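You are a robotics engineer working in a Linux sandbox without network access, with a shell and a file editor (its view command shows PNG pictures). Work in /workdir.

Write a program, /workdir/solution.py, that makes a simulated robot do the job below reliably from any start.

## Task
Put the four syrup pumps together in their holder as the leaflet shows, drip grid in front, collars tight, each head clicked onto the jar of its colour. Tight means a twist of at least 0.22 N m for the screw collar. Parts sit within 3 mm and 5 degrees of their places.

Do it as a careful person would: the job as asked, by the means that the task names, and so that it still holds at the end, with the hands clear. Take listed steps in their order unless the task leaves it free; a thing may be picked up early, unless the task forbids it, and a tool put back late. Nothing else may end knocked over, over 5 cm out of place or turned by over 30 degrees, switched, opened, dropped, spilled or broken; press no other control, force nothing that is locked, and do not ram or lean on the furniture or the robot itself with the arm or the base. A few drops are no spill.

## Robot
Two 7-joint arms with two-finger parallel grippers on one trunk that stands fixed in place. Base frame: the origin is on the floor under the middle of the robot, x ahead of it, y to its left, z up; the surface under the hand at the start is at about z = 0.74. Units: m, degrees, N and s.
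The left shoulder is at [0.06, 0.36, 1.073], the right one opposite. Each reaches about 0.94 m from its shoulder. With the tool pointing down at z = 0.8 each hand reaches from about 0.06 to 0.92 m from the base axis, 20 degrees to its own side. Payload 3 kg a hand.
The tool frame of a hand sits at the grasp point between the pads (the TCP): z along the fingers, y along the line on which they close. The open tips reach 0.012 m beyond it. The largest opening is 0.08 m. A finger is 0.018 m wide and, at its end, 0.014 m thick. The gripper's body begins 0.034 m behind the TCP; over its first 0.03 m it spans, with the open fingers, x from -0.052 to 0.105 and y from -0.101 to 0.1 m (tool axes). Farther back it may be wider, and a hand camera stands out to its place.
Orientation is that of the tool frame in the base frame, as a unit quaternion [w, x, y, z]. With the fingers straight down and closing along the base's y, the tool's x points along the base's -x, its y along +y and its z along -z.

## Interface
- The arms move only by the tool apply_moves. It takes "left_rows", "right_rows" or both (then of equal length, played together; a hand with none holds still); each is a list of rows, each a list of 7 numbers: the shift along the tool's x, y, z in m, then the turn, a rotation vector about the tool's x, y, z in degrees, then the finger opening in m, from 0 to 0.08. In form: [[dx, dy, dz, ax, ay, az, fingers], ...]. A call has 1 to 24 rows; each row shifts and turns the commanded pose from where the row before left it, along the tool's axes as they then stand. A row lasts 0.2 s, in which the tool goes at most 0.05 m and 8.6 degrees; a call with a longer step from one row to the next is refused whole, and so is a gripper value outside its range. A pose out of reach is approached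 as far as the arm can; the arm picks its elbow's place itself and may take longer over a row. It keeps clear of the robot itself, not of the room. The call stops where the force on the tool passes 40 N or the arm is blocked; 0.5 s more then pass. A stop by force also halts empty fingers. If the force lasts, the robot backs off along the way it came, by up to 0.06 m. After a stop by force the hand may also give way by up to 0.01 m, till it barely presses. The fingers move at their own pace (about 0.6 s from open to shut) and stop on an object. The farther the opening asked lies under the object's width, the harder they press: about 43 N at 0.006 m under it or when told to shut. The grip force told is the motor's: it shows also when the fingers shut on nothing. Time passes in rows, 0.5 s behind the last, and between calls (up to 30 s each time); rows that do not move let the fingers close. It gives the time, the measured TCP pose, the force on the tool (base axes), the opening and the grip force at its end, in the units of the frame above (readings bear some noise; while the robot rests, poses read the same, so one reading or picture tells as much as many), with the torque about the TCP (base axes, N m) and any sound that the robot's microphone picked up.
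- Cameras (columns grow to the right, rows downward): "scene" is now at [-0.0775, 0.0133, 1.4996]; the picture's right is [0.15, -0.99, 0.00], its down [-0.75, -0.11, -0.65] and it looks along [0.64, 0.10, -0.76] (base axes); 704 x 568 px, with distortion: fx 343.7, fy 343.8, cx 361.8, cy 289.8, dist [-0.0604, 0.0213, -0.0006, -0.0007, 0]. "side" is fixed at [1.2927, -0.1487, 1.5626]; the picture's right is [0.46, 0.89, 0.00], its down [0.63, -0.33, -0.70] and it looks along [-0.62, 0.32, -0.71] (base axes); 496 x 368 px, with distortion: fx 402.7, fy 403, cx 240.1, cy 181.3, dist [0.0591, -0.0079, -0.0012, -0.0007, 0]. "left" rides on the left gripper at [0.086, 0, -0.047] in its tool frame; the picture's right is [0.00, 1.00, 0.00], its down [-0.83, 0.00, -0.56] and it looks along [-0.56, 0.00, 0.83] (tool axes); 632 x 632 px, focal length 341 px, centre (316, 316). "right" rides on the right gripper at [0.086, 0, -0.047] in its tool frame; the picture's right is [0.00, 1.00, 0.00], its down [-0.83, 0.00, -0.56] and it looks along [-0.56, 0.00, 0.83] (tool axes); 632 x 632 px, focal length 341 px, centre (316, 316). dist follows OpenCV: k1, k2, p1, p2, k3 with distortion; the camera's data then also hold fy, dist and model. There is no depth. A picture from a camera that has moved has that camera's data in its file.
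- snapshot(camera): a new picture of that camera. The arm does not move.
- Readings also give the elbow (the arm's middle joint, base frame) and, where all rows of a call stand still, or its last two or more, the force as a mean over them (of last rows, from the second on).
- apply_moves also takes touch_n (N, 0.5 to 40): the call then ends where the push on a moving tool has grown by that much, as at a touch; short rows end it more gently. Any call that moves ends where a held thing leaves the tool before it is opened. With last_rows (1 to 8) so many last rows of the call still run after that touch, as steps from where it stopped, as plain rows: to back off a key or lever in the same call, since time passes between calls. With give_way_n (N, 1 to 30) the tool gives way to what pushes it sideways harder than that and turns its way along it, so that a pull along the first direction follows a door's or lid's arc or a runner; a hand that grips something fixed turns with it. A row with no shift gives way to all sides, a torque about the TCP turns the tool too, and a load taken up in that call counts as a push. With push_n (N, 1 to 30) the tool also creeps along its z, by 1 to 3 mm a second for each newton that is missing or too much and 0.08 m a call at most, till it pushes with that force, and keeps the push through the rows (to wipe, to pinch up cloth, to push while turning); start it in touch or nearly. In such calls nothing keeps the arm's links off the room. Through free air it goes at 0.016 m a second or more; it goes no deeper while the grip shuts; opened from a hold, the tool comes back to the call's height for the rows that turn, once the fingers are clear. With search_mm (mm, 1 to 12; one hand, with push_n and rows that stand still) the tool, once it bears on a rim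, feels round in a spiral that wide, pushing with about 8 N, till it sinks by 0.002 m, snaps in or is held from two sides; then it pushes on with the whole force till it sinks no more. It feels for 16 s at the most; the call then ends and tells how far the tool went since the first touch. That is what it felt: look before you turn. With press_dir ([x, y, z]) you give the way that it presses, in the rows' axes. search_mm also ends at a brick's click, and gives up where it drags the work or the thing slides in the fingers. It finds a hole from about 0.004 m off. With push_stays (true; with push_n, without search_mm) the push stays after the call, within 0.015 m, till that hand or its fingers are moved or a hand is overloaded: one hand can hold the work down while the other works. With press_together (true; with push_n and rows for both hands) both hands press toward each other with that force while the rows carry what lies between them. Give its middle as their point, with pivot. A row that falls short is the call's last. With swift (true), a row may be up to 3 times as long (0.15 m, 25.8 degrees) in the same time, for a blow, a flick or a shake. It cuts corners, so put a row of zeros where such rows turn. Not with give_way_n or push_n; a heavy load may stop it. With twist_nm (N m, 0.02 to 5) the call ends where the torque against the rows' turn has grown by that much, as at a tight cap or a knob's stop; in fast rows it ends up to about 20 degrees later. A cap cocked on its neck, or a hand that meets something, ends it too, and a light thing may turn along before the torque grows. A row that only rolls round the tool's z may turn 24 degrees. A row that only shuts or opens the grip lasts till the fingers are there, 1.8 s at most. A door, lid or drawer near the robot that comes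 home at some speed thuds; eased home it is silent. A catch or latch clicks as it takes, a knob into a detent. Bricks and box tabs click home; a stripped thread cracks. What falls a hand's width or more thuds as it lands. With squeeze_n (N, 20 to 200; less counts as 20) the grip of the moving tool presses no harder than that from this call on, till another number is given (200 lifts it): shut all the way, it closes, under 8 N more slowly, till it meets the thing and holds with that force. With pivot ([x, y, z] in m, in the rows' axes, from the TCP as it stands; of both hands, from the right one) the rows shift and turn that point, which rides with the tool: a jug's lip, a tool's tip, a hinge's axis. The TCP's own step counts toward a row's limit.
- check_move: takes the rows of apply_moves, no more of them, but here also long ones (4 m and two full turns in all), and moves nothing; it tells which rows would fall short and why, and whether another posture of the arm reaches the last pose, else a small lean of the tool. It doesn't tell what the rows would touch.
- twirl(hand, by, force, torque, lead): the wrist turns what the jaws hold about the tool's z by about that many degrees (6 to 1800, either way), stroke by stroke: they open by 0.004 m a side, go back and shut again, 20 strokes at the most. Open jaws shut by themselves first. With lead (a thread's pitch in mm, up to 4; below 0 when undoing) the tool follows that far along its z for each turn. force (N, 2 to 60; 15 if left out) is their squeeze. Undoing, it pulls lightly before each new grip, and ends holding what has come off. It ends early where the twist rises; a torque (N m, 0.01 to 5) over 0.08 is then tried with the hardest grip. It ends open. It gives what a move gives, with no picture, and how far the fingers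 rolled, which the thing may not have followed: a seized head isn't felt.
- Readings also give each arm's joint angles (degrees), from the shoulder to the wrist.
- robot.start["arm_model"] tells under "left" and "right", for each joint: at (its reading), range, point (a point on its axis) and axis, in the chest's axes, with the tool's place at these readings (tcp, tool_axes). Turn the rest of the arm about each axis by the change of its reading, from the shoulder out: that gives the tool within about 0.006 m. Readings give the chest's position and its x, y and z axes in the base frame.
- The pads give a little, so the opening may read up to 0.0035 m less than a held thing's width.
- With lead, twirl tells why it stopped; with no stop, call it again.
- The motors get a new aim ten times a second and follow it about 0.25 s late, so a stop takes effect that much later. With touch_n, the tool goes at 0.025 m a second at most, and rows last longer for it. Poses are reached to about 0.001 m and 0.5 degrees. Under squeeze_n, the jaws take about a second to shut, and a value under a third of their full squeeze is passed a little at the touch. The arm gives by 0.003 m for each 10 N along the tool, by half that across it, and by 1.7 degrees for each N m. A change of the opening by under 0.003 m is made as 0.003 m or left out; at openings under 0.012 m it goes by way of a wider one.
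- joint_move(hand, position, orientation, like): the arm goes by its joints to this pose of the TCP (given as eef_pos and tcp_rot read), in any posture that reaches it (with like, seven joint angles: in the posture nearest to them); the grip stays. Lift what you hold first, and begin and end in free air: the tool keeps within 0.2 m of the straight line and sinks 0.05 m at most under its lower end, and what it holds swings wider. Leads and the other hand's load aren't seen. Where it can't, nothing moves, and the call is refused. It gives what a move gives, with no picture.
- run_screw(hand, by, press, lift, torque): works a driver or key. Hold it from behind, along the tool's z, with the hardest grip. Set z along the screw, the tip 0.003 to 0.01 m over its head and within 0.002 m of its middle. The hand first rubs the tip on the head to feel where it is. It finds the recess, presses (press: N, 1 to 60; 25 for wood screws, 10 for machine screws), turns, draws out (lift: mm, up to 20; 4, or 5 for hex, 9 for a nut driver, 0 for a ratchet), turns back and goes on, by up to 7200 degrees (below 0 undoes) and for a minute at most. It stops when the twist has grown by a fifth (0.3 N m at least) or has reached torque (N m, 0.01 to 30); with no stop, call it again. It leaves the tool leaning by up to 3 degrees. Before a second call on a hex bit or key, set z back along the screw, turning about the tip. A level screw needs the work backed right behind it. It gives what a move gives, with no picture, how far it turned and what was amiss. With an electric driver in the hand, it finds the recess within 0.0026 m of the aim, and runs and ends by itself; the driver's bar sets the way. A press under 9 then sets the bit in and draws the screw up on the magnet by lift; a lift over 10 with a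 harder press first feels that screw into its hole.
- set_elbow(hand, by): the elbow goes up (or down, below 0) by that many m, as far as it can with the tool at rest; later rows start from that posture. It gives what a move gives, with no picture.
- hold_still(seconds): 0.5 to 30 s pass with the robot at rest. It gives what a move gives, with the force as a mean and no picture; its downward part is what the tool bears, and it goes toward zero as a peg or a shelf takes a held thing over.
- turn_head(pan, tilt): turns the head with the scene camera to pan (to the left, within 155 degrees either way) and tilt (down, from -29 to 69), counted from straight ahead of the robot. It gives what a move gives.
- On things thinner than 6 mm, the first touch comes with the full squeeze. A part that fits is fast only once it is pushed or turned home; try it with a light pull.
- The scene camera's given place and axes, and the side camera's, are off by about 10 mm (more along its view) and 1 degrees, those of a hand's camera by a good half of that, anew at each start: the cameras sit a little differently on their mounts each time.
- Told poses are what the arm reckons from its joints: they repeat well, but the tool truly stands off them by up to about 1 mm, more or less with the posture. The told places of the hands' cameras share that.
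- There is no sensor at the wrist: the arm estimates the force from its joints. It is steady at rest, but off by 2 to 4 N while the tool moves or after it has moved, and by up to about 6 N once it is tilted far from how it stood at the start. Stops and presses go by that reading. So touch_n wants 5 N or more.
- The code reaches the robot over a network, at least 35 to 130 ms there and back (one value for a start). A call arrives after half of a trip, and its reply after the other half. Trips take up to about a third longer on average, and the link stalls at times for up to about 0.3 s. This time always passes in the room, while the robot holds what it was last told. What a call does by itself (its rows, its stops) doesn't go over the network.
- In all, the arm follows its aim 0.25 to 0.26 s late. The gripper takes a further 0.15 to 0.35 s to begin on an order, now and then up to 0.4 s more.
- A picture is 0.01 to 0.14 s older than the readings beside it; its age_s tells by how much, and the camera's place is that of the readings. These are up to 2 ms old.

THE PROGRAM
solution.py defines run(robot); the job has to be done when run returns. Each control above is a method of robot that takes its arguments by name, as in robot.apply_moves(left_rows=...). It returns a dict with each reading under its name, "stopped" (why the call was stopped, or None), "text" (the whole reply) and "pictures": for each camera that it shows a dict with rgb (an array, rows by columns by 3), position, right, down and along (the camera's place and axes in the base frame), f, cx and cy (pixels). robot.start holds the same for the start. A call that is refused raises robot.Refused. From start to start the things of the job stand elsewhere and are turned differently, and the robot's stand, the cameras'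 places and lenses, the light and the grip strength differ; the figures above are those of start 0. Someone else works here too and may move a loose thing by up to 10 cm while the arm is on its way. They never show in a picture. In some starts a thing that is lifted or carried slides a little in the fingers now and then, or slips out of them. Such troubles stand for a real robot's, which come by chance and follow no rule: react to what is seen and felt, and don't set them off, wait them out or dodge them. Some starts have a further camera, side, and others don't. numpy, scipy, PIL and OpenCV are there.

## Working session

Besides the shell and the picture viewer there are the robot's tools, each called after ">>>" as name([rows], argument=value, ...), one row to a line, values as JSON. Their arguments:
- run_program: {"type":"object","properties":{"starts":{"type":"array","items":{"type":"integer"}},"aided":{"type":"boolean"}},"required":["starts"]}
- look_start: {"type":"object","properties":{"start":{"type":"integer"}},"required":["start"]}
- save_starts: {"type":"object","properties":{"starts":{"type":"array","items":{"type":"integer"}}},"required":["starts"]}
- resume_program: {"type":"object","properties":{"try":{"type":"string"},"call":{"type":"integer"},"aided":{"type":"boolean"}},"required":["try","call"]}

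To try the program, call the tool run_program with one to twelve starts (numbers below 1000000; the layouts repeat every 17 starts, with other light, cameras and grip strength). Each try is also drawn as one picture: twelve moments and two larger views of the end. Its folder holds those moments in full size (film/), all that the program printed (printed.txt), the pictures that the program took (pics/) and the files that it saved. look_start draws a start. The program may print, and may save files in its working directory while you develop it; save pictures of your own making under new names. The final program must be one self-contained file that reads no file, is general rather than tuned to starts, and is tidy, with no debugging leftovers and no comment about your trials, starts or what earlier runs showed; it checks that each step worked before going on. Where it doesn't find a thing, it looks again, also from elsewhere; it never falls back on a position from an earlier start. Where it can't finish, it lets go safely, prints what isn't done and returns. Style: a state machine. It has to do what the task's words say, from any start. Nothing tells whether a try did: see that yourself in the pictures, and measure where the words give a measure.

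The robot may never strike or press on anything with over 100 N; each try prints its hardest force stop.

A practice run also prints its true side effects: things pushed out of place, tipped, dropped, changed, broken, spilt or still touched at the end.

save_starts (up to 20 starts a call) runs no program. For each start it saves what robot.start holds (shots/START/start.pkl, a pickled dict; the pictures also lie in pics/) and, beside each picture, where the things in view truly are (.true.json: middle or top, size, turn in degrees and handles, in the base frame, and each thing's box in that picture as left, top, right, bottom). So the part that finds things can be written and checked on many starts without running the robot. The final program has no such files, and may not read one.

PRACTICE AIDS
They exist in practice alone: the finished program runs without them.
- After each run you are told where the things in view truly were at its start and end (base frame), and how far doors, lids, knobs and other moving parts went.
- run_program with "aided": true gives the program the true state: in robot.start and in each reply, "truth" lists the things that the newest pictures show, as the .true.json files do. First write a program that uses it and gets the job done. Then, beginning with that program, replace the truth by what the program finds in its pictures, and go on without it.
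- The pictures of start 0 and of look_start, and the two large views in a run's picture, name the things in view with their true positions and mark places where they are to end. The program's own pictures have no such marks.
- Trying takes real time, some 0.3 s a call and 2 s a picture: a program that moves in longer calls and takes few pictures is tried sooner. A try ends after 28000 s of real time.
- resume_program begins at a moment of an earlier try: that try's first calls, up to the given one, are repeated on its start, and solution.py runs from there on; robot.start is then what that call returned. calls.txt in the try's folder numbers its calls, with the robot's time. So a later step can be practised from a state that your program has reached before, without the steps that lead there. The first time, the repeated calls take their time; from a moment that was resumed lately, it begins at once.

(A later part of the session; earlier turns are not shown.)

>>> run_program(starts=[44,45,46,47,48,49,50,51,52,53,54,55])

```text
start 44: the program ran to its end; ended at 1917 s after 442 calls; force stops 0; side effects: none; picture: runs/039_start44/film.png
truly, at the start (base frame, m): drip grid middle [0.755, 0.15, 0.75], turned -90.0 degrees; strawberry syrup jar middle [0.866, 0.436, 0.792], turned 15.0 degrees; pump body middle [0.46, 0.011, 0.752], turned 173.0 degrees; pineapple syrup jar middle [0.73, 0.403, 0.792], turned 58.0 degrees; pump body middle [0.653, -0.068, 0.758], turned 103.0 degrees; mint syrup jar middle [0.823, 0.568, 0.792], turned 105.0 degrees; pump body middle [0.755, -0.28, 0.758], turned 100.0 degrees; grape syrup jar middle [0.723, 0.494, 0.792], turned -83.0 degrees; pump body middle [0.797, -0.387, 0.752], turned -108.0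 degrees; screw collar middle [0.583, -0.077, 0.749], turned -63.0 degrees; red pump head middle [0.46, 0.419, 0.754], turned -70.0 degrees; screw collar middle [0.524, -0.171, 0.749], turned -156.0 degrees; yellow pump head middle [0.619, 0.603, 0.754], turned -76.0 degrees; screw collar middle [0.526, -0.329, 0.749], turned 37.0 degrees; green pump head middle [0.493, 0.291, 0.754], turned -110.0 degrees; screw collar middle [0.679, -0.28, 0.749], turned -89.0 degrees
truly, at the end (base frame, m): drip grid middle [0.755, 0.15, 0.75], turned -90.0 degrees; strawberry syrup jar middle [0.866, 0.436, 0.792], turned 15.0 degrees; pump body middle [0.46, 0.011, 0.753], turned 173.0 degrees; pineapple syrup jar middle [0.73, 0.403, 0.792], turned 58.0 degrees; pump body middle [0.439, 0.181, 0.752], turned -176.0 degrees; mint syrup jar middle [0.823, 0.568, 0.792], turned 105.0 degrees; pump body middle [0.755, -0.28, 0.758], turned 100.0 degrees; grape syrup jar middle [0.723, 0.494, 0.792], turned -83.0 degrees; pump body middle [0.797, -0.387, 0.752], turned -108.0 degrees; screw collar middle [0.583, -0.077, 0.749], turned -63.0 degrees; red pump head middle [0.46, 0.419, 0.754], turned -70.0 degrees; screw collar middle [0.524, -0.171, 0.749], turned -156.0 degrees; yellow pump head middle [0.619, 0.603, 0.754], turned -76.0 degrees; screw collar middle [0.526, -0.329, 0.749], turned 37.0 degrees; green pump head middle [0.493, 0.291, 0.754], turned -110.0 degrees; screw collar middle [0.679, -0.28, 0.749], turned -89.0 degrees
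Not done: grid not fitted, red jar not fitted, yellow jar not fitted, green jar not fitted, purple jar not fitted, body not fitted, body not fitted, body not fitted, body not fitted, collar not fitted, collar not fitted, collar not fitted, collar not fitted, red head not fitted, yellow head not fitted, green head not fitted, purple head not fitted
calls 442 t 1917 real 3003 cpu 1471

start 45: the program ran to its end; ended at 1987 s after 964 calls; force stops 0; side effects: none; picture: runs/039_start45/film.png
truly, at the start (base frame, m): drip grid middle [0.787, 0.089, 0.75], turned -96.0 degrees; strawberry syrup jar middle [0.854, 0.34, 0.792], turned -95.0 degrees; pump body middle [0.677, 0.164, 0.782], turned 41.0 degrees; pineapple syrup jar middle [0.68, 0.313, 0.792], turned -102.0 degrees; pump body middle [0.812, -0.173, 0.752], turned -134.0 degrees; mint syrup jar middle [0.865, 0.45, 0.792], turned -93.0 degrees; pump body middle [0.59, -0.361, 0.752], turned 86.0 degrees; grape syrup jar middle [0.771, 0.384, 0.792], turned -118.0 degrees; pump body middle [0.491, -0.187, 0.752], turned 0.0 degrees; screw collar middle [0.579, -0.187, 0.749], turned -159.0 degrees; red pump head middle [0.476, 0.272, 0.754], turned -107.0 degrees; screw collar middle [0.589, -0.284, 0.749], turned -107.0 degrees; yellow pump head middle [0.463, 0.389, 0.754], turned -77.0 degrees; screw collar middle [0.513, -0.459, 0.749], turned 8.0 degrees; green pump head middle [0.489, 0.173, 0.754], turned -51.0 degrees; screw collar middle [0.78, -0.401, 0.749], turned 142.0 degrees
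truly, at the end (base frame, m): drip grid middle [0.584, 0.049, 0.754], turned -90.0 degrees; strawberry syrup jar middle [0.655, 0.185, 0.796], turned -88.0 degrees; pump body middle [0.655, -0.086, 0.825], turned -51.0 degrees; pineapple syrup jar middle [0.655, 0.095, 0.796], turned -90.0 degrees; pump body middle [0.656, 0.185, 0.825], turned 100.0 degrees; mint syrup jar middle [0.656, 0.005, 0.796], turned 0.0 degrees; pump body middle [0.655, 0.095, 0.825], turned -139.0 degrees; grape syrup jar middle [0.656, -0.086, 0.796], turned -90.0 degrees; pump body middle [0.656, 0.005, 0.825], turned 30.0 degrees; screw collar middle [0.656, 0.005, 0.844], turned -168.0 degrees; red pump head middle [0.634, 0.184, 0.894], turned -89.0 degrees; screw collar middle [0.655, 0.185, 0.844], turned -153.0 degrees; yellow pump head middle [0.633, 0.095, 0.894], turned -90.0 degrees; screw collar middle [0.655, 0.095, 0.844], turned 5.0 degrees; green pump head middle [0.634, 0.006, 0.894], turned -91.0 degrees; screw collar middle [0.656, -0.086, 0.844], turned 136.0 degrees
pick: the fingers do not hold the collar
fit: the collar does not go home
click: the yellow head does not click
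The four pumps stand finished in their holder.
calls 964 t 1987 real 2322 cpu 129

start 46: the program ran to its end; ended at 1902 s after 858 calls; force stops 0; side effects: none; picture: runs/039_start46/film.png
truly, at the start (base frame, m): drip grid middle [0.73, 0.117, 0.75], turned -91.0 degrees; strawberry syrup jar middle [0.752, 0.411, 0.792], turned -82.0 degrees; pump body middle [0.705, -0.318, 0.752], turned -51.0 degrees; pineapple syrup jar middle [0.675, 0.41, 0.792], turned -94.0 degrees; pump body middle [0.908, -0.179, 0.752], turned 144.0 degrees; mint syrup jar middle [0.817, 0.538, 0.792], turned -105.0 degrees; pump body middle [0.763, -0.294, 0.752], turned 10.0 degrees; grape syrup jar middle [0.668, 0.489, 0.792], turned -80.0 degrees; pump body middle [0.5, -0.371, 0.752], turned 87.0 degrees; screw collar middle [0.492, -0.08, 0.749], turned -143.0 degrees; red pump head middle [0.472, 0.37, 0.754], turned -104.0 degrees; screw collar middle [0.507, -0.165, 0.749], turned -21.0 degrees; yellow pump head middle [0.615, 0.604, 0.754], turned 90.0 degrees; screw collar middle [0.454, -0.249, 0.749], turned 82.0 degrees; green pump head middle [0.579, 0.408, 0.754], turned -123.0 degrees; screw collar middle [0.596, -0.21, 0.749], turned -98.0 degrees
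truly, at the end (base frame, m): drip grid middle [0.585, 0.151, 0.754], turned -90.0 degrees; strawberry syrup jar middle [0.656, 0.284, 0.796], turned -90.0 degrees; pump body middle [0.655, 0.104, 0.825], turned 78.0 degrees; pineapple syrup jar middle [0.656, 0.194, 0.796], turned -180.0 degrees; pump body middle [0.657, 0.194, 0.825], turned -167.0 degrees; mint syrup jar middle [0.656, 0.105, 0.796], turned -90.0 degrees; grape syrup jar middle [0.655, 0.015, 0.796], turned -89.0 degrees; pump body middle [0.656, 0.284, 0.825], turned 120.0 degrees; screw collar middle [0.655, 0.015, 0.844], turned -149.0 degrees; red pump head middle [0.634, 0.284, 0.894], turned -90.0 degrees; screw collar middle [0.656, 0.105, 0.844], turned -38.0 degrees; yellow pump head middle [0.635, 0.194, 0.894], turned -90.0 degrees; screw collar middle [0.656, 0.194, 0.844], turned 75.0 degrees; green pump head middle [0.633, 0.104, 0.894], turned -90.0 degrees; screw collar middle [0.656, 0.284, 0.844], turned -62.0 degrees; purple pump head middle [0.634, 0.014, 0.894], turned -90.0 degrees
settle: the grid does not go down into its tray
settle: the grid does not go down into its tray
pick: a purple jar nearby has moved
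The four pumps stand finished in their holder.
calls 858 t 1902 real 2167 cpu 132

start 47: the program ran to its end; ended at 1454 s after 639 calls; force stops 0; side effects: none; picture: runs/039_start47/film.png
truly, at the start (base frame, m): drip grid middle [0.795, -0.011, 0.75], turned -95.0 degrees; strawberry syrup jar middle [0.845, 0.302, 0.792], turned -58.0 degrees; pump body middle [0.481, -0.179, 0.752], turned -85.0 degrees; pineapple syrup jar middle [0.715, 0.254, 0.792], turned 174.0 degrees; pump body middle [0.707, -0.228, 0.752], turned 99.0 degrees; mint syrup jar middle [0.723, 0.438, 0.792], turned -118.0 degrees; pump body middle [0.578, -0.463, 0.752], turned -12.0 degrees; grape syrup jar middle [0.749, 0.352, 0.792], turned -93.0 degrees; pump body middle [0.9, -0.298, 0.753], turned 25.0 degrees; screw collar middle [0.603, -0.219, 0.749], turned -7.0 degrees; red pump head middle [0.513, 0.309, 0.754], turned -85.0 degrees; screw collar middle [0.532, -0.334, 0.749], turned -84.0 degrees; yellow pump head middle [0.509, 0.445, 0.754], turned -58.0 degrees; screw collar middle [0.617, -0.301, 0.749], turned 158.0 degrees; green pump head middle [0.605, 0.245, 0.754], turned -101.0 degrees; screw collar middle [0.648, -0.453, 0.749], turned -101.0 degrees
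truly, at the end (base frame, m): drip grid middle [0.634, -0.001, 0.754], turned -90.0 degrees; strawberry syrup jar middle [0.706, 0.134, 0.796], turned -90.0 degrees; pump body middle [0.706, -0.046, 0.825], turned -18.0 degrees; pineapple syrup jar middle [0.706, 0.044, 0.796], turned 180.0 degrees; pump body middle [0.706, 0.134, 0.825], turned 6.0 degrees; mint syrup jar middle [0.706, -0.046, 0.796], turned 180.0 degrees; pump body middle [0.706, -0.136, 0.825], turned -25.0 degrees; grape syrup jar middle [0.706, -0.136, 0.796], turned -90.0 degrees; pump body middle [0.707, 0.044, 0.825], turned 47.0 degrees; screw collar middle [0.706, 0.044, 0.844], turned -15.0 degrees; red pump head middle [0.684, 0.134, 0.894], turned -91.0 degrees; screw collar middle [0.706, 0.134, 0.844], turned 164.0 degrees; yellow pump head middle [0.685, 0.044, 0.894], turned -90.0 degrees; screw collar middle [0.706, -0.136, 0.844], turned 151.0 degrees; green pump head middle [0.684, -0.046, 0.894], turned -91.0 degrees; screw collar middle [0.706, -0.046, 0.844], turned -110.0 degrees
The four pumps stand finished in their holder.
calls 639 t 1454 real 1611 cpu 89

start 48: the program ran to its end; ended at 1664 s after 784 calls; force stops 0; side effects: none; picture: runs/039_start48/film.png
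truly, at the start (base frame, m): drip grid middle [0.567, -0.082, 0.75], turned 93.0 degrees; strawberry syrup jar middle [0.487, -0.257, 0.792], turned 96.0 degrees; pump body middle [0.655, 0.181, 0.753], turned 112.0 degrees; pineapple syrup jar middle [0.569, -0.323, 0.792], turned 101.0 degrees; pump body middle [0.482, 0.217, 0.752], turned -173.0 degrees; mint syrup jar middle [0.42, -0.413, 0.792], turned 60.0 degrees; pump body middle [0.852, 0.31, 0.752], turned -162.0 degrees; grape syrup jar middle [0.594, -0.444, 0.792], turned 74.0 degrees; pump body middle [0.709, 0.092, 0.758], turned 172.0 degrees; screw collar middle [0.753, 0.21, 0.749], turned -35.0 degrees; red pump head middle [0.827, -0.348, 0.754], turned 97.0 degrees; screw collar middle [0.728, 0.328, 0.749], turned 104.0 degrees; yellow pump head middle [0.857, -0.505, 0.754], turned 83.0 degrees; screw collar middle [0.617, 0.452, 0.749], turned 173.0 degrees; green pump head middle [0.697, -0.329, 0.754], turned 63.0 degrees; screw collar middle [0.712, 0.411, 0.749], turned 97.0 degrees
truly, at the end (base frame, m): drip grid middle [0.716, -0.051, 0.754], turned 90.0 degrees; strawberry syrup jar middle [0.646, -0.184, 0.796], turned 90.0 degrees; pump body middle [0.646, -0.184, 0.825], turned 24.0 degrees; pineapple syrup jar middle [0.645, -0.094, 0.796], turned 91.0 degrees; pump body middle [0.645, -0.005, 0.825], turned -11.0 degrees; mint syrup jar middle [0.645, -0.004, 0.796], turned 91.0 degrees; pump body middle [0.646, 0.086, 0.825], turned -65.0 degrees; grape syrup jar middle [0.646, 0.086, 0.796], turned 91.0 degrees; pump body middle [0.645, -0.094, 0.825], turned 160.0 degrees; screw collar middle [0.646, 0.086, 0.844], turned -38.0 degrees; red pump head middle [0.668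, -0.184, 0.894], turned 90.0 degrees; screw collar middle [0.645, -0.004, 0.844], turned 140.0 degrees; yellow pump head middle [0.667, -0.094, 0.894], turned 90.0 degrees; screw collar middle [0.646, -0.184, 0.844], turned 137.0 degrees; green pump head middle [0.667, -0.005, 0.894], turned 90.0 degrees; screw collar middle [0.645, -0.094, 0.844], turned 94.0 degrees
fit: the collar does not go home
The four pumps stand finished in their holder.
calls 784 t 1664 real 2114 cpu 164

start 49: the program ran to its end; ended at 2061 s after 949 calls; force stops 1, the hardest at 126 N; side effects: none; picture: runs/039_start49/film.png
truly, at the start (base frame, m): drip grid middle [0.802, 0.003, 0.75], turned -91.0 degrees; strawberry syrup jar middle [0.811, 0.271, 0.792], turned -109.0 degrees; pump body middle [0.464, -0.035, 0.752], turned 44.0 degrees; pineapple syrup jar middle [0.724, 0.264, 0.792], turned -101.0 degrees; pump body middle [0.882, -0.318, 0.752], turned -17.0 degrees; mint syrup jar middle [0.893, 0.372, 0.792], turned -66.0 degrees; pump body middle [0.609, -0.364, 0.753], turned 114.0 degrees; grape syrup jar middle [0.725, 0.35, 0.792], turned -92.0 degrees; pump body middle [0.808, -0.52, 0.758], turned 58.0 degrees; screw collar middle [0.566, -0.238, 0.749], turned -155.0 degrees; red pump head middle [0.553, 0.312, 0.754], turned -103.0 degrees; screw collar middle [0.537, -0.316, 0.749], turned -110.0 degrees; yellow pump head middle [0.717, 0.453, 0.754], turned 76.0 degrees; screw collar middle [0.614, -0.477, 0.749], turned 93.0 degrees; green pump head middle [0.519, 0.167, 0.754], turned -101.0 degrees; screw collar middle [0.751, -0.467, 0.749], turned -87.0 degrees
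truly, at the end (base frame, m): drip grid middle [0.635, -0.001, 0.754], turned -90.0 degrees; strawberry syrup jar middle [0.706, 0.135, 0.796], turned -89.0 degrees; pump body middle [0.706, 0.135, 0.825], turned -22.0 degrees; pineapple syrup jar middle [0.706, 0.044, 0.796], turned -90.0 degrees; pump body middle [0.705, -0.136, 0.825], turned -31.0 degrees; mint syrup jar middle [0.706, -0.045, 0.796], turned -91.0 degrees; pump body middle [0.706, -0.046, 0.825], turned -171.0 degrees; grape syrup jar middle [0.706, -0.136, 0.796], turned -90.0 degrees; pump body middle [0.705, 0.044, 0.825], turned 95.0 degrees; screw collar middle [0.706, -0.045, 0.844], turned -157.0 degrees; red pump head middle [0.684, 0.135, 0.894], turned -90.0 degrees; screw collar middle [0.706, 0.135, 0.844], turned 138.0 degrees; yellow pump head middle [0.683, 0.044, 0.894], turned -90.0 degrees; screw collar middle [0.706, 0.044, 0.844], turned 69.0 degrees; green pump head middle [0.684, -0.046, 0.894], turned -90.0 degrees; screw collar middle [0.706, -0.136, 0.844], turned -92.0 degrees
settle: the grid does not go down into its tray
settle: the grid does not go down into its tray
carry: the hand was stopped: stopped in row 5 (right hand): the held thing left the tool; the commanded pose is now the measured one
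pick: the hand was stopped: stopped in row 5 (right hand): the held thing left the tool; the commanded pose is now the measured one
The four pumps stand finished in their holder.
calls 949 t 2061 real 2290 cpu 115

start 50: the program ran to its end; ended at 1538 s after 673 calls; force stops 0; side effects: none; picture: runs/039_start50/film.png
truly, at the start (base frame, m): drip grid middle [0.734, -0.085, 0.75], turned -89.0 degrees; strawberry syrup jar middle [0.831, 0.187, 0.792], turned -11.0 degrees; pump body middle [0.443, -0.325, 0.752], turned -149.0 degrees; pineapple syrup jar middle [0.715, 0.151, 0.792], turned -65.0 degrees; pump body middle [0.463, -0.118, 0.753], turned -80.0 degrees; mint syrup jar middle [0.754, 0.314, 0.792], turned -83.0 degrees; pump body middle [0.609, -0.588, 0.755], turned -175.0 degrees; grape syrup jar middle [0.671, 0.235, 0.792], turned -95.0 degrees; pump body middle [0.432, -0.542, 0.752], turned -158.0 degrees; screw collar middle [0.535, -0.285, 0.749], turned -27.0 degrees; red pump head middle [0.447, 0.176, 0.754], turned -82.0 degrees; screw collar middle [0.559, -0.374, 0.749], turned 42.0 degrees; yellow pump head middle [0.563, 0.394, 0.754], turned -33.0 degrees; screw collar middle [0.606, -0.506, 0.749], turned -102.0 degrees; green pump head middle [0.519, 0.083, 0.754], turned -115.0 degrees; screw collar middle [0.723, -0.51, 0.749], turned -83.0 degrees
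truly, at the end (base frame, m): drip grid middle [0.584, -0.05, 0.754], turned -90.0 degrees; strawberry syrup jar middle [0.655, 0.085, 0.796], turned 1.0 degrees; pump body middle [0.656, 0.085, 0.825], turned -53.0 degrees; pineapple syrup jar middle [0.656, -0.005, 0.796], turned 0.0 degrees; pump body middle [0.655, -0.185, 0.825], turned 35.0 degrees; mint syrup jar middle [0.655, -0.095, 0.796], turned -89.0 degrees; pump body middle [0.656, -0.005, 0.825], turned -92.0 degrees; grape syrup jar middle [0.655, -0.186, 0.796], turned -89.0 degrees; pump body middle [0.656, -0.095, 0.825], turned 81.0 degrees; screw collar middle [0.655, 0.085, 0.844], turned -29.0 degrees; red pump head middle [0.634, 0.085, 0.894], turned -90.0 degrees; screw collar middle [0.656, -0.005, 0.844], turned 19.0 degrees; yellow pump head middle [0.634, -0.006, 0.894], turned -89.0 degrees; screw collar middle [0.655, -0.095, 0.844], turned -93.0 degrees; green pump head middle [0.634, -0.095, 0.894], turned -90.0 degrees; screw collar middle [0.655, -0.186, 0.844], turned -85.0 degrees
The four pumps stand finished in their holder.
calls 673 t 1538 real 1725 cpu 108

start 51: the program ran to its end; ended at 1518 s after 685 calls; force stops 0; side effects: none; picture: runs/039_start51/film.png
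truly, at the start (base frame, m): drip grid middle [0.845, 0.101, 0.75], turned -90.0 degrees; strawberry syrup jar middle [0.873, 0.318, 0.792], turned -109.0 degrees; pump body middle [0.839, -0.002, 0.771], turned -76.0 degrees; pineapple syrup jar middle [0.786, 0.358, 0.792], turned -68.0 degrees; pump body middle [0.689, 0.235, 0.759], turned 174.0 degrees; mint syrup jar middle [0.898, 0.531, 0.792], turned -57.0 degrees; pump body middle [0.468, -0.155, 0.752], turned 83.0 degrees; grape syrup jar middle [0.794, 0.478, 0.792], turned -76.0 degrees; pump body middle [0.697, 0.017, 0.757], turned -3.0 degrees; screw collar middle [0.583, -0.035, 0.749], turned 47.0 degrees; red pump head middle [0.634, 0.42, 0.754], turned -85.0 degrees; screw collar middle [0.613, -0.13, 0.749], turned -1.0 degrees; yellow pump head middle [0.778, 0.586, 0.754], turned -100.0 degrees; screw collar middle [0.597, -0.285, 0.749], turned -79.0 degrees; green pump head middle [0.655, 0.338, 0.754], turned -86.0 degrees; screw collar middle [0.677, -0.25, 0.749], turned -80.0 degrees
truly, at the end (base frame, m): drip grid middle [0.685, 0.099, 0.754], turned -90.0 degrees; strawberry syrup jar middle [0.756, 0.235, 0.796], turned -89.0 degrees; pump body middle [0.756, 0.054, 0.825], turned -8.0 degrees; pineapple syrup jar middle [0.756, 0.145, 0.796], turned -90.0 degrees; pump body middle [0.756, 0.235, 0.825], turned -179.0 degrees; mint syrup jar middle [0.755, 0.055, 0.796], turned -89.0 degrees; pump body middle [0.756, -0.035, 0.825], turned -9.0 degrees; grape syrup jar middle [0.756, -0.035, 0.796], turned -90.0 degrees; pump body middle [0.756, 0.144, 0.825], turned -44.0 degrees; screw collar middle [0.755, 0.055, 0.844], turned 61.0 degrees; red pump head middle [0.734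, 0.235, 0.894], turned -90.0 degrees; screw collar middle [0.756, -0.035, 0.844], turned -12.0 degrees; yellow pump head middle [0.734, 0.145, 0.894], turned -90.0 degrees; screw collar middle [0.756, 0.145, 0.844], turned -86.0 degrees; green pump head middle [0.734, 0.055, 0.894], turned -91.0 degrees; screw collar middle [0.756, 0.235, 0.844], turned -174.0 degrees
The four pumps stand finished in their holder.
calls 685 t 1518 real 1608 cpu 67

start 52: the program ran to its end; ended at 1751 s after 737 calls; force stops 0; side effects: none; picture: runs/039_start52/film.png
truly, at the start (base frame, m): drip grid middle [0.801, 0.041, 0.75], turned -95.0 degrees; strawberry syrup jar middle [0.801, 0.275, 0.792], turned -98.0 degrees; pump body middle [0.802, -0.195, 0.752], turned 99.0 degrees; pineapple syrup jar middle [0.722, 0.273, 0.792], turned -92.0 degrees; pump body middle [0.718, 0.05, 0.777], turned -59.0 degrees; mint syrup jar middle [0.838, 0.419, 0.792], turned -106.0 degrees; pump body middle [0.936, -0.288, 0.752], turned -90.0 degrees; grape syrup jar middle [0.739, 0.367, 0.792], turned -83.0 degrees; pump body middle [0.776, -0.407, 0.752], turned 78.0 degrees; screw collar middle [0.602, -0.239, 0.749], turned -30.0 degrees; red pump head middle [0.62, 0.308, 0.754], turned 78.0 degrees; screw collar middle [0.603, -0.37, 0.749], turned -11.0 degrees; yellow pump head middle [0.739, 0.462, 0.754], turned -67.0 degrees; screw collar middle [0.64, -0.456, 0.749], turned 87.0 degrees; green pump head middle [0.563, 0.218, 0.754], turned -48.0 degrees; screw collar middle [0.681, -0.436, 0.749], turned -10.0 degrees
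truly, at the end (base frame, m): drip grid middle [0.635, 0.0, 0.754], turned -90.0 degrees; strawberry syrup jar middle [0.706, 0.134, 0.796], turned -90.0 degrees; pump body middle [0.706, -0.045, 0.825], turned 59.0 degrees; pineapple syrup jar middle [0.706, 0.044, 0.796], turned -90.0 degrees; pump body middle [0.705, -0.135, 0.825], turned -15.0 degrees; mint syrup jar middle [0.706, -0.045, 0.796], turned -180.0 degrees; pump body middle [0.707, 0.044, 0.825], turned 99.0 degrees; grape syrup jar middle [0.705, -0.135, 0.796], turned -89.0 degrees; pump body middle [0.706, 0.134, 0.825], turned -121.0 degrees; screw collar middle [0.706, 0.134, 0.844], turned -32.0 degrees; red pump head middle [0.684, 0.134, 0.894], turned -90.0 degrees; screw collar middle [0.705, -0.135, 0.844], turned -22.0 degrees; yellow pump head middle [0.685, 0.044, 0.894], turned -90.0 degrees; screw collar middle [0.706, -0.045, 0.844], turned 82.0 degrees; green pump head middle [0.684, -0.045, 0.894], turned -90.0 degrees; screw collar middle [0.706, 0.044, 0.844], turned -17.0 degrees
pick: the collar is no longer where it was
The four pumps stand finished in their holder.
calls 737 t 1751 real 2190 cpu 289

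start 53: the program ran to its end; ended at 1510 s after 687 calls; force stops 0; side effects: none; picture: runs/039_start53/film.png
truly, at the start (base frame, m): drip grid middle [0.749, 0.044, 0.75], turned -94.0 degrees; strawberry syrup jar middle [0.755, 0.301, 0.792], turned -104.0 degrees; pump body middle [0.512, -0.024, 0.752], turned 154.0 degrees; pineapple syrup jar middle [0.667, 0.31, 0.792], turned -103.0 degrees; pump body middle [0.571, -0.025, 0.758], turned 159.0 degrees; mint syrup jar middle [0.865, 0.365, 0.792], turned -68.0 degrees; pump body middle [0.397, -0.193, 0.752], turned 111.0 degrees; grape syrup jar middle [0.687, 0.426, 0.792], turned -86.0 degrees; pump body middle [0.484, -0.456, 0.752], turned 141.0 degrees; screw collar middle [0.55, -0.181, 0.749], turned 172.0 degrees; red pump head middle [0.471, 0.307, 0.754], turned -112.0 degrees; screw collar middle [0.484, -0.281, 0.749], turned -60.0 degrees; yellow pump head middle [0.553, 0.529, 0.754], turned -130.0 degrees; screw collar middle [0.569, -0.311, 0.749], turned -122.0 degrees; green pump head middle [0.47, 0.231, 0.754], turned -103.0 degrees; screw collar middle [0.656, -0.414, 0.749], turned -33.0 degrees
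truly, at the end (base frame, m): drip grid middle [0.584, 0.049, 0.754], turned -90.0 degrees; strawberry syrup jar middle [0.656, 0.184, 0.796], turned -90.0 degrees; pump body middle [0.656, 0.094, 0.825], turned 17.0 degrees; pineapple syrup jar middle [0.655, 0.095, 0.796], turned -89.0 degrees; pump body middle [0.656, 0.184, 0.825], turned 170.0 degrees; mint syrup jar middle [0.656, 0.004, 0.796], turned 0.0 degrees; pump body middle [0.657, 0.004, 0.825], turned -60.0 degrees; grape syrup jar middle [0.656, -0.086, 0.796], turned -90.0 degrees; pump body middle [0.656, -0.086, 0.825], turned -132.0 degrees; screw collar middle [0.656, -0.086, 0.844], turned 167.0 degrees; red pump head middle [0.634, 0.184, 0.894], turned -90.0 degrees; screw collar middle [0.656, 0.004, 0.844], turned -67.0 degrees; yellow pump head middle [0.634, 0.094, 0.894], turned -89.0 degrees; screw collar middle [0.656, 0.184, 0.844], turned -127.0 degrees; green pump head middle [0.635, 0.004, 0.894], turned -90.0 degrees; screw collar middle [0.655, 0.095, 0.844], turned -38.0 degrees
The four pumps stand finished in their holder.
calls 687 t 1510 real 1724 cpu 85

start 54: the program ran to its end; ended at 1561 s after 701 calls; force stops 0; side effects: none; picture: runs/039_start54/film.png
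truly, at the start (base frame, m): drip grid middle [0.752, 0.076, 0.75], turned -92.0 degrees; strawberry syrup jar middle [0.823, 0.34, 0.792], turned 54.0 degrees; pump body middle [0.67, -0.096, 0.777], turned 31.0 degrees; pineapple syrup jar middle [0.719, 0.306, 0.792], turned -111.0 degrees; pump body middle [0.508, -0.482, 0.752], turned 70.0 degrees; mint syrup jar middle [0.784, 0.471, 0.792], turned -104.0 degrees; pump body middle [0.917, -0.234, 0.752], turned -114.0 degrees; grape syrup jar middle [0.702, 0.435, 0.792], turned -92.0 degrees; pump body middle [0.587, 0.058, 0.756], turned 9.0 degrees; screw collar middle [0.506, -0.184, 0.749], turned -61.0 degrees; red pump head middle [0.541, 0.362, 0.754], turned -94.0 degrees; screw collar middle [0.529, -0.256, 0.749], turned 171.0 degrees; yellow pump head middle [0.665, 0.542, 0.754], turned 137.0 degrees; screw collar middle [0.579, -0.391, 0.749], turned 130.0 degrees; green pump head middle [0.451, 0.242, 0.754], turned -68.0 degrees; screw collar middle [0.766, -0.374, 0.749], turned -82.0 degrees
truly, at the end (base frame, m): drip grid middle [0.585, 0.05, 0.754], turned -90.0 degrees; strawberry syrup jar middle [0.655, 0.185, 0.796], turned 1.0 degrees; pump body middle [0.656, 0.006, 0.825], turned 76.0 degrees; pineapple syrup jar middle [0.656, 0.096, 0.796], turned -90.0 degrees; pump body middle [0.656, -0.085, 0.825], turned -116.0 degrees; mint syrup jar middle [0.656, 0.006, 0.796], turned -90.0 degrees; pump body middle [0.656, 0.095, 0.825], turned 163.0 degrees; grape syrup jar middle [0.656, -0.086, 0.796], turned -90.0 degrees; pump body middle [0.655, 0.185, 0.825], turned -176.0 degrees; screw collar middle [0.656, -0.086, 0.844], turned -65.0 degrees; red pump head middle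 [0.633, 0.184, 0.894], turned -90.0 degrees; screw collar middle [0.656, 0.006, 0.844], turned 168.0 degrees; yellow pump head middle [0.634, 0.095, 0.894], turned -90.0 degrees; screw collar middle [0.656, 0.096, 0.844], turned 126.0 degrees; green pump head middle [0.634, 0.006, 0.894], turned -90.0 degrees; screw collar middle [0.655, 0.185, 0.844], turned -126.0 degrees
The four pumps stand finished in their holder.
calls 701 t 1561 real 1775 cpu 102

start 55: the program ran to its end; ended at 1482 s after 681 calls; force stops 0; side effects: none; picture: runs/039_start55/film.png
truly, at the start (base frame, m): drip grid middle [0.742, -0.014, 0.75], turned -97.0 degrees; strawberry syrup jar middle [0.775, 0.209, 0.792], turned -100.0 degrees; pump body middle [0.551, -0.46, 0.752], turned -90.0 degrees; pineapple syrup jar middle [0.671, 0.214, 0.792], turned -97.0 degrees; pump body middle [0.361, -0.291, 0.752], turned -124.0 degrees; mint syrup jar middle [0.881, 0.28, 0.792], turned -81.0 degrees; pump body middle [0.707, -0.272, 0.752], turned -89.0 degrees; grape syrup jar middle [0.695, 0.322, 0.792], turned -69.0 degrees; pump body middle [0.739, -0.563, 0.752], turned -42.0 degrees; screw collar middle [0.494, -0.235, 0.749], turned -105.0 degrees; red pump head middle [0.575, 0.257, 0.754], turned -83.0 degrees; screw collar middle [0.582, -0.336, 0.749], turned -100.0 degrees; yellow pump head middle [0.453, 0.252, 0.754], turned -134.0 degrees; screw collar middle [0.589, -0.543, 0.749], turned 84.0 degrees; green pump head middle [0.45, 0.138, 0.754], turned -55.0 degrees; screw collar middle [0.653, -0.482, 0.749], turned -86.0 degrees
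truly, at the end (base frame, m): drip grid middle [0.584, -0.051, 0.754], turned -90.0 degrees; strawberry syrup jar middle [0.656, 0.085, 0.796], turned -89.0 degrees; pump body middle [0.656, -0.095, 0.825], turned -37.0 degrees; pineapple syrup jar middle [0.656, -0.004, 0.796], turned -90.0 degrees; pump body middle [0.655, 0.085, 0.825], turned -57.0 degrees; mint syrup jar middle [0.656, -0.095, 0.796], turned -90.0 degrees; grape syrup jar middle [0.656, -0.186, 0.796], turned -91.0 degrees; pump body middle [0.655, -0.186, 0.825], turned -40.0 degrees; screw collar middle [0.656, -0.095, 0.844], turned -117.0 degrees; red pump head middle [0.633, 0.086, 0.894], turned -92.0 degrees; screw collar middle [0.656, 0.085, 0.844], turned -107.0 degrees; yellow pump head middle [0.634, -0.003, 0.894], turned -91.0 degrees; screw collar middle [0.656, -0.186, 0.844], turned 81.0 degrees; green pump head middle [0.634, -0.095, 0.894], turned -90.0 degrees; screw collar middle [0.656, -0.004, 0.844], turned -95.0 degrees; purple pump head middle [0.633, -0.186, 0.894], turned -90.0 degrees
pick: the red jar is no longer where it was
The four pumps stand finished in their holder.
calls 681 t 1482 real 1723 cpu 107
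```

```bash
cd /workdir/dev; ls; wc -l ../src/*.py; cat lg.sh; ./lg.sh 39.44 | cut -c1-200 | head -120
```

```text
ba.py
base.py
data.py
e1.py
e10.py
e2.py
e3.py
e4.py
e5.py
e6.py
e7.py
e8.py
e9.py
ed.py
instr.py
lg.sh
lg2.sh
meas.py
mk.py
off.py
p1.py
p2.py
p3.py
p4.py
p5.py
p6.py
p7.py
p8.py
q.py
q1.py
q2.py
q3.py
q4.py
q5.py
show.py
smoke.py
sol.py
src_before_tidy
st.py
t1.py
t10.py
t11.py
t12.py
t13.py
t14.py
t2.py
t3.py
t4.py
t5.py
t6.py
t7.py
t8.py
t9.py
top.py
unused.py
vw.py
x1.py
x2.py
x3.py
xd.py
xh.py
xh2.py
   284 ../src/a_geometry.py
   199 ../src/b_vision.py
    61 ../src/c_calib.py
   267 ../src/d_search.py
   508 ../src/e_plan.py
   160 ../src/f_rig.py
   627 ../src/g_job.py
  2106 total
#!/bin/bash
# lg.sh run from to [all]
f=$(ls -d /workdir/runs/$(printf %03d ${1%%.*})_start$( [[ $1 == *.* ]] && echo ${1##*.} || echo "*"))/log.txt
if [ -n "$4" ]; then awk -v a=$2 -v b=$3 '$1>=a && $1<=b' $f | cut -c1-${4}; else awk -v a=${2:-0} -v b=${3:-99999} '$1>=a && $1<=b' $f | grep -v "^[0-9]*     [at]\|# find\|CHOOSE\|CARRY\| PICK t\|RELEASE\| AIM " | cut -c1-130; fi
0 SURVEY t0
74   plan PICK left body [ 0.674 -0.053  0.78 ] lean21 c2.3 [23. -7. 16.] skew1 None c3.0 cpu49
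77     set_e l 0  [0.6771, -0.0527, 0.8901] [-0.2, -0.4, 0.2] 0.0189 [15, 42, 20, 91, 7, 36, -46]
93 FIT t162 left body
98   plan SLIDE left grid [0.758 0.149 0.772] lean0 c7.8 cpu20
98 SLIDE t171 left grid
101   plan SLIDE left grid [0.764 0.149 0.772] lean0 c8.1 cpu19
101 SLIDE t204 left grid
107   plan SLIDE left grid [0.758 0.149 0.772] lean0 c7.7 cpu20
107 SLIDE t232 left grid
111   plan SLIDE left grid [0.764 0.149 0.772] lean0 c8.1 cpu18
111 SLIDE t256 left grid
117   plan SLIDE left grid [0.758 0.149 0.772] lean0 c8.0 cpu18
117 SLIDE t283 left grid
121   plan SLIDE left grid [0.764 0.149 0.772] lean0 c8.0 cpu19
121 SLIDE t305 left grid
127   plan SLIDE left grid [0.758 0.149 0.772] lean0 c7.8 cpu18
127 SLIDE t332 left grid
131   plan SLIDE left grid [0.764 0.149 0.772] lean0 c8.1 cpu18
131 SLIDE t354 left grid
137   plan SLIDE left grid [0.758 0.149 0.772] lean0 c7.7 cpu21
137 SLIDE t380 left grid
141   plan SLIDE left grid [0.764 0.149 0.772] lean0 c8.1 cpu19
141 SLIDE t405 left grid
147   plan SLIDE left grid [0.758 0.149 0.772] lean0 c7.7 cpu20
147 SLIDE t433 left grid
151   plan SLIDE left grid [0.764 0.149 0.772] lean0 c8.1 cpu18
151 SLIDE t456 left grid
157   plan SLIDE left grid [0.758 0.149 0.772] lean0 c7.5 cpu20
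157 SLIDE t482 left grid
161   plan SLIDE left grid [0.764 0.149 0.772] lean0 c8.1 cpu21
161 SLIDE t506 left grid
167   plan SLIDE left grid [0.758 0.149 0.772] lean0 c7.7 cpu21
167 SLIDE t535 left grid
171   plan SLIDE left grid [0.764 0.149 0.772] lean0 c8.1 cpu20
171 SLIDE t560 left grid
177   plan SLIDE left grid [0.758 0.149 0.772] lean0 c7.7 cpu21
177 SLIDE t589 left grid
181   plan SLIDE left grid [0.764 0.149 0.772] lean0 c8.0 cpu19
181 SLIDE t614 left grid
187   plan SLIDE left grid [0.758 0.149 0.772] lean0 c7.7 cpu21
187 SLIDE t641 left grid
191   plan SLIDE left grid [0.764 0.149 0.772] lean0 c8.1 cpu18
191 SLIDE t666 left grid
197   plan SLIDE left grid [0.758 0.149 0.772] lean0 c7.5 cpu21
197 SLIDE t693 left grid
201   plan SLIDE left grid [0.764 0.149 0.772] lean0 c8.1 cpu19
201 SLIDE t718 left grid
207   plan SLIDE left grid [0.758 0.149 0.772] lean0 c7.7 cpu20
207 SLIDE t745 left grid
211   plan SLIDE left grid [0.764 0.149 0.772] lean0 c8.1 cpu19
211 SLIDE t768 left grid
217   plan SLIDE left grid [0.758 0.149 0.772] lean0 c7.7 cpu20
217 SLIDE t795 left grid
221   plan SLIDE left grid [0.764 0.149 0.772] lean0 c8.1 cpu18
221 SLIDE t819 left grid
227   plan SLIDE left grid [0.758 0.149 0.772] lean0 c7.8 cpu20
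227 SLIDE t846 left grid
231   plan SLIDE left grid [0.764 0.149 0.772] lean0 c8.1 cpu18
231 SLIDE t869 left grid
237   plan SLIDE left grid [0.758 0.149 0.772] lean0 c7.7 cpu22
237 SLIDE t896 left grid
241   plan SLIDE left grid [0.764 0.149 0.772] lean0 c8.1 cpu20
241 SLIDE t922 left grid
247   plan SLIDE left grid [0.758 0.149 0.772] lean0 c7.5 cpu21
247 SLIDE t950 left grid
251   plan SLIDE left grid [0.764 0.149 0.772] lean0 c8.1 cpu19
251 SLIDE t975 left grid
257   plan SLIDE left grid [0.758 0.149 0.772] lean0 c7.7 cpu20
257 SLIDE t1003 left grid
261   plan SLIDE left grid [0.764 0.149 0.772] lean0 c8.1 cpu21
261 SLIDE t1026 left grid
267   plan SLIDE left grid [0.758 0.149 0.772] lean0 c7.7 cpu19
267 SLIDE t1056 left grid
271   plan SLIDE left grid [0.764 0.149 0.772] lean0 c8.1 cpu19
271 SLIDE t1079 left grid
277   plan SLIDE left grid [0.758 0.149 0.772] lean0 c7.7 cpu22
277 SLIDE t1106 left grid
281   plan SLIDE left grid [0.764 0.149 0.772] lean0 c8.1 cpu19
281 SLIDE t1131 left grid
287   plan SLIDE left grid [0.758 0.149 0.772] lean0 c7.5 cpu20
287 SLIDE t1159 left grid
291   plan SLIDE left grid [0.764 0.149 0.772] lean0 c8.1 cpu18
291 SLIDE t1183 left grid
297   plan SLIDE left grid [0.758 0.149 0.772] lean0 c7.7 cpu20
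297 SLIDE t1209 left grid
301   plan SLIDE left grid [0.764 0.149 0.772] lean0 c8.1 cpu19
301 SLIDE t1232 left grid
307   plan SLIDE left grid [0.758 0.149 0.772] lean0 c7.7 cpu20
307 SLIDE t1260 left grid
311   plan SLIDE left grid [0.764 0.149 0.772] lean0 c8.1 cpu17
311 SLIDE t1283 left grid
317   plan SLIDE left grid [0.758 0.149 0.772] lean0 c7.7 cpu21
317 SLIDE t1310 left grid
321   plan SLIDE left grid [0.764 0.149 0.772] lean0 c8.1 cpu20
321 SLIDE t1334 left grid
327   plan SLIDE left grid [0.758 0.149 0.772] lean0 c7.5 cpu21
327 SLIDE t1362 left grid
331   plan SLIDE left grid [0.763 0.149 0.772] lean0 c8.0 cpu18
331 SLIDE t1388 left grid
338   plan SLIDE left grid [0.758 0.149 0.772] lean0 c8.0 cpu18
338 SLIDE t1416 left grid
342   plan SLIDE left grid [0.764 0.149 0.772] lean0 c8.1 cpu19
342 SLIDE t1437 left grid
348   plan SLIDE left grid [0.758 0.149 0.772] lean0 c7.8 cpu20
348 SLIDE t1465 left grid
352   plan SLIDE left grid [0.764 0.149 0.772] lean0 c8.1 cpu18
352 SLIDE t1489 left grid
359   plan SLIDE left grid [0.758 0.149 0.772] lean0 c7.8 cpu19
359 SLIDE t1516 left grid
363   plan SLIDE left grid [0.764 0.149 0.772] lean0 c8.1 cpu17
363 SLIDE t1538 left grid
369   plan SLIDE left grid [0.758 0.149 0.772] lean0 c7.7 cpu19
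369 SLIDE t1564 left grid
373   plan SLIDE left grid [0.764 0.149 0.772] lean0 c8.1 cpu17
373 SLIDE t1586 left grid
380   plan SLIDE left grid [0.758 0.149 0.772] lean0 c7.7 cpu19
380 SLIDE t1614 left grid
384   plan SLIDE left grid [0.764 0.149 0.772] lean0 c8.1 cpu17
384 SLIDE t1636 left grid
```

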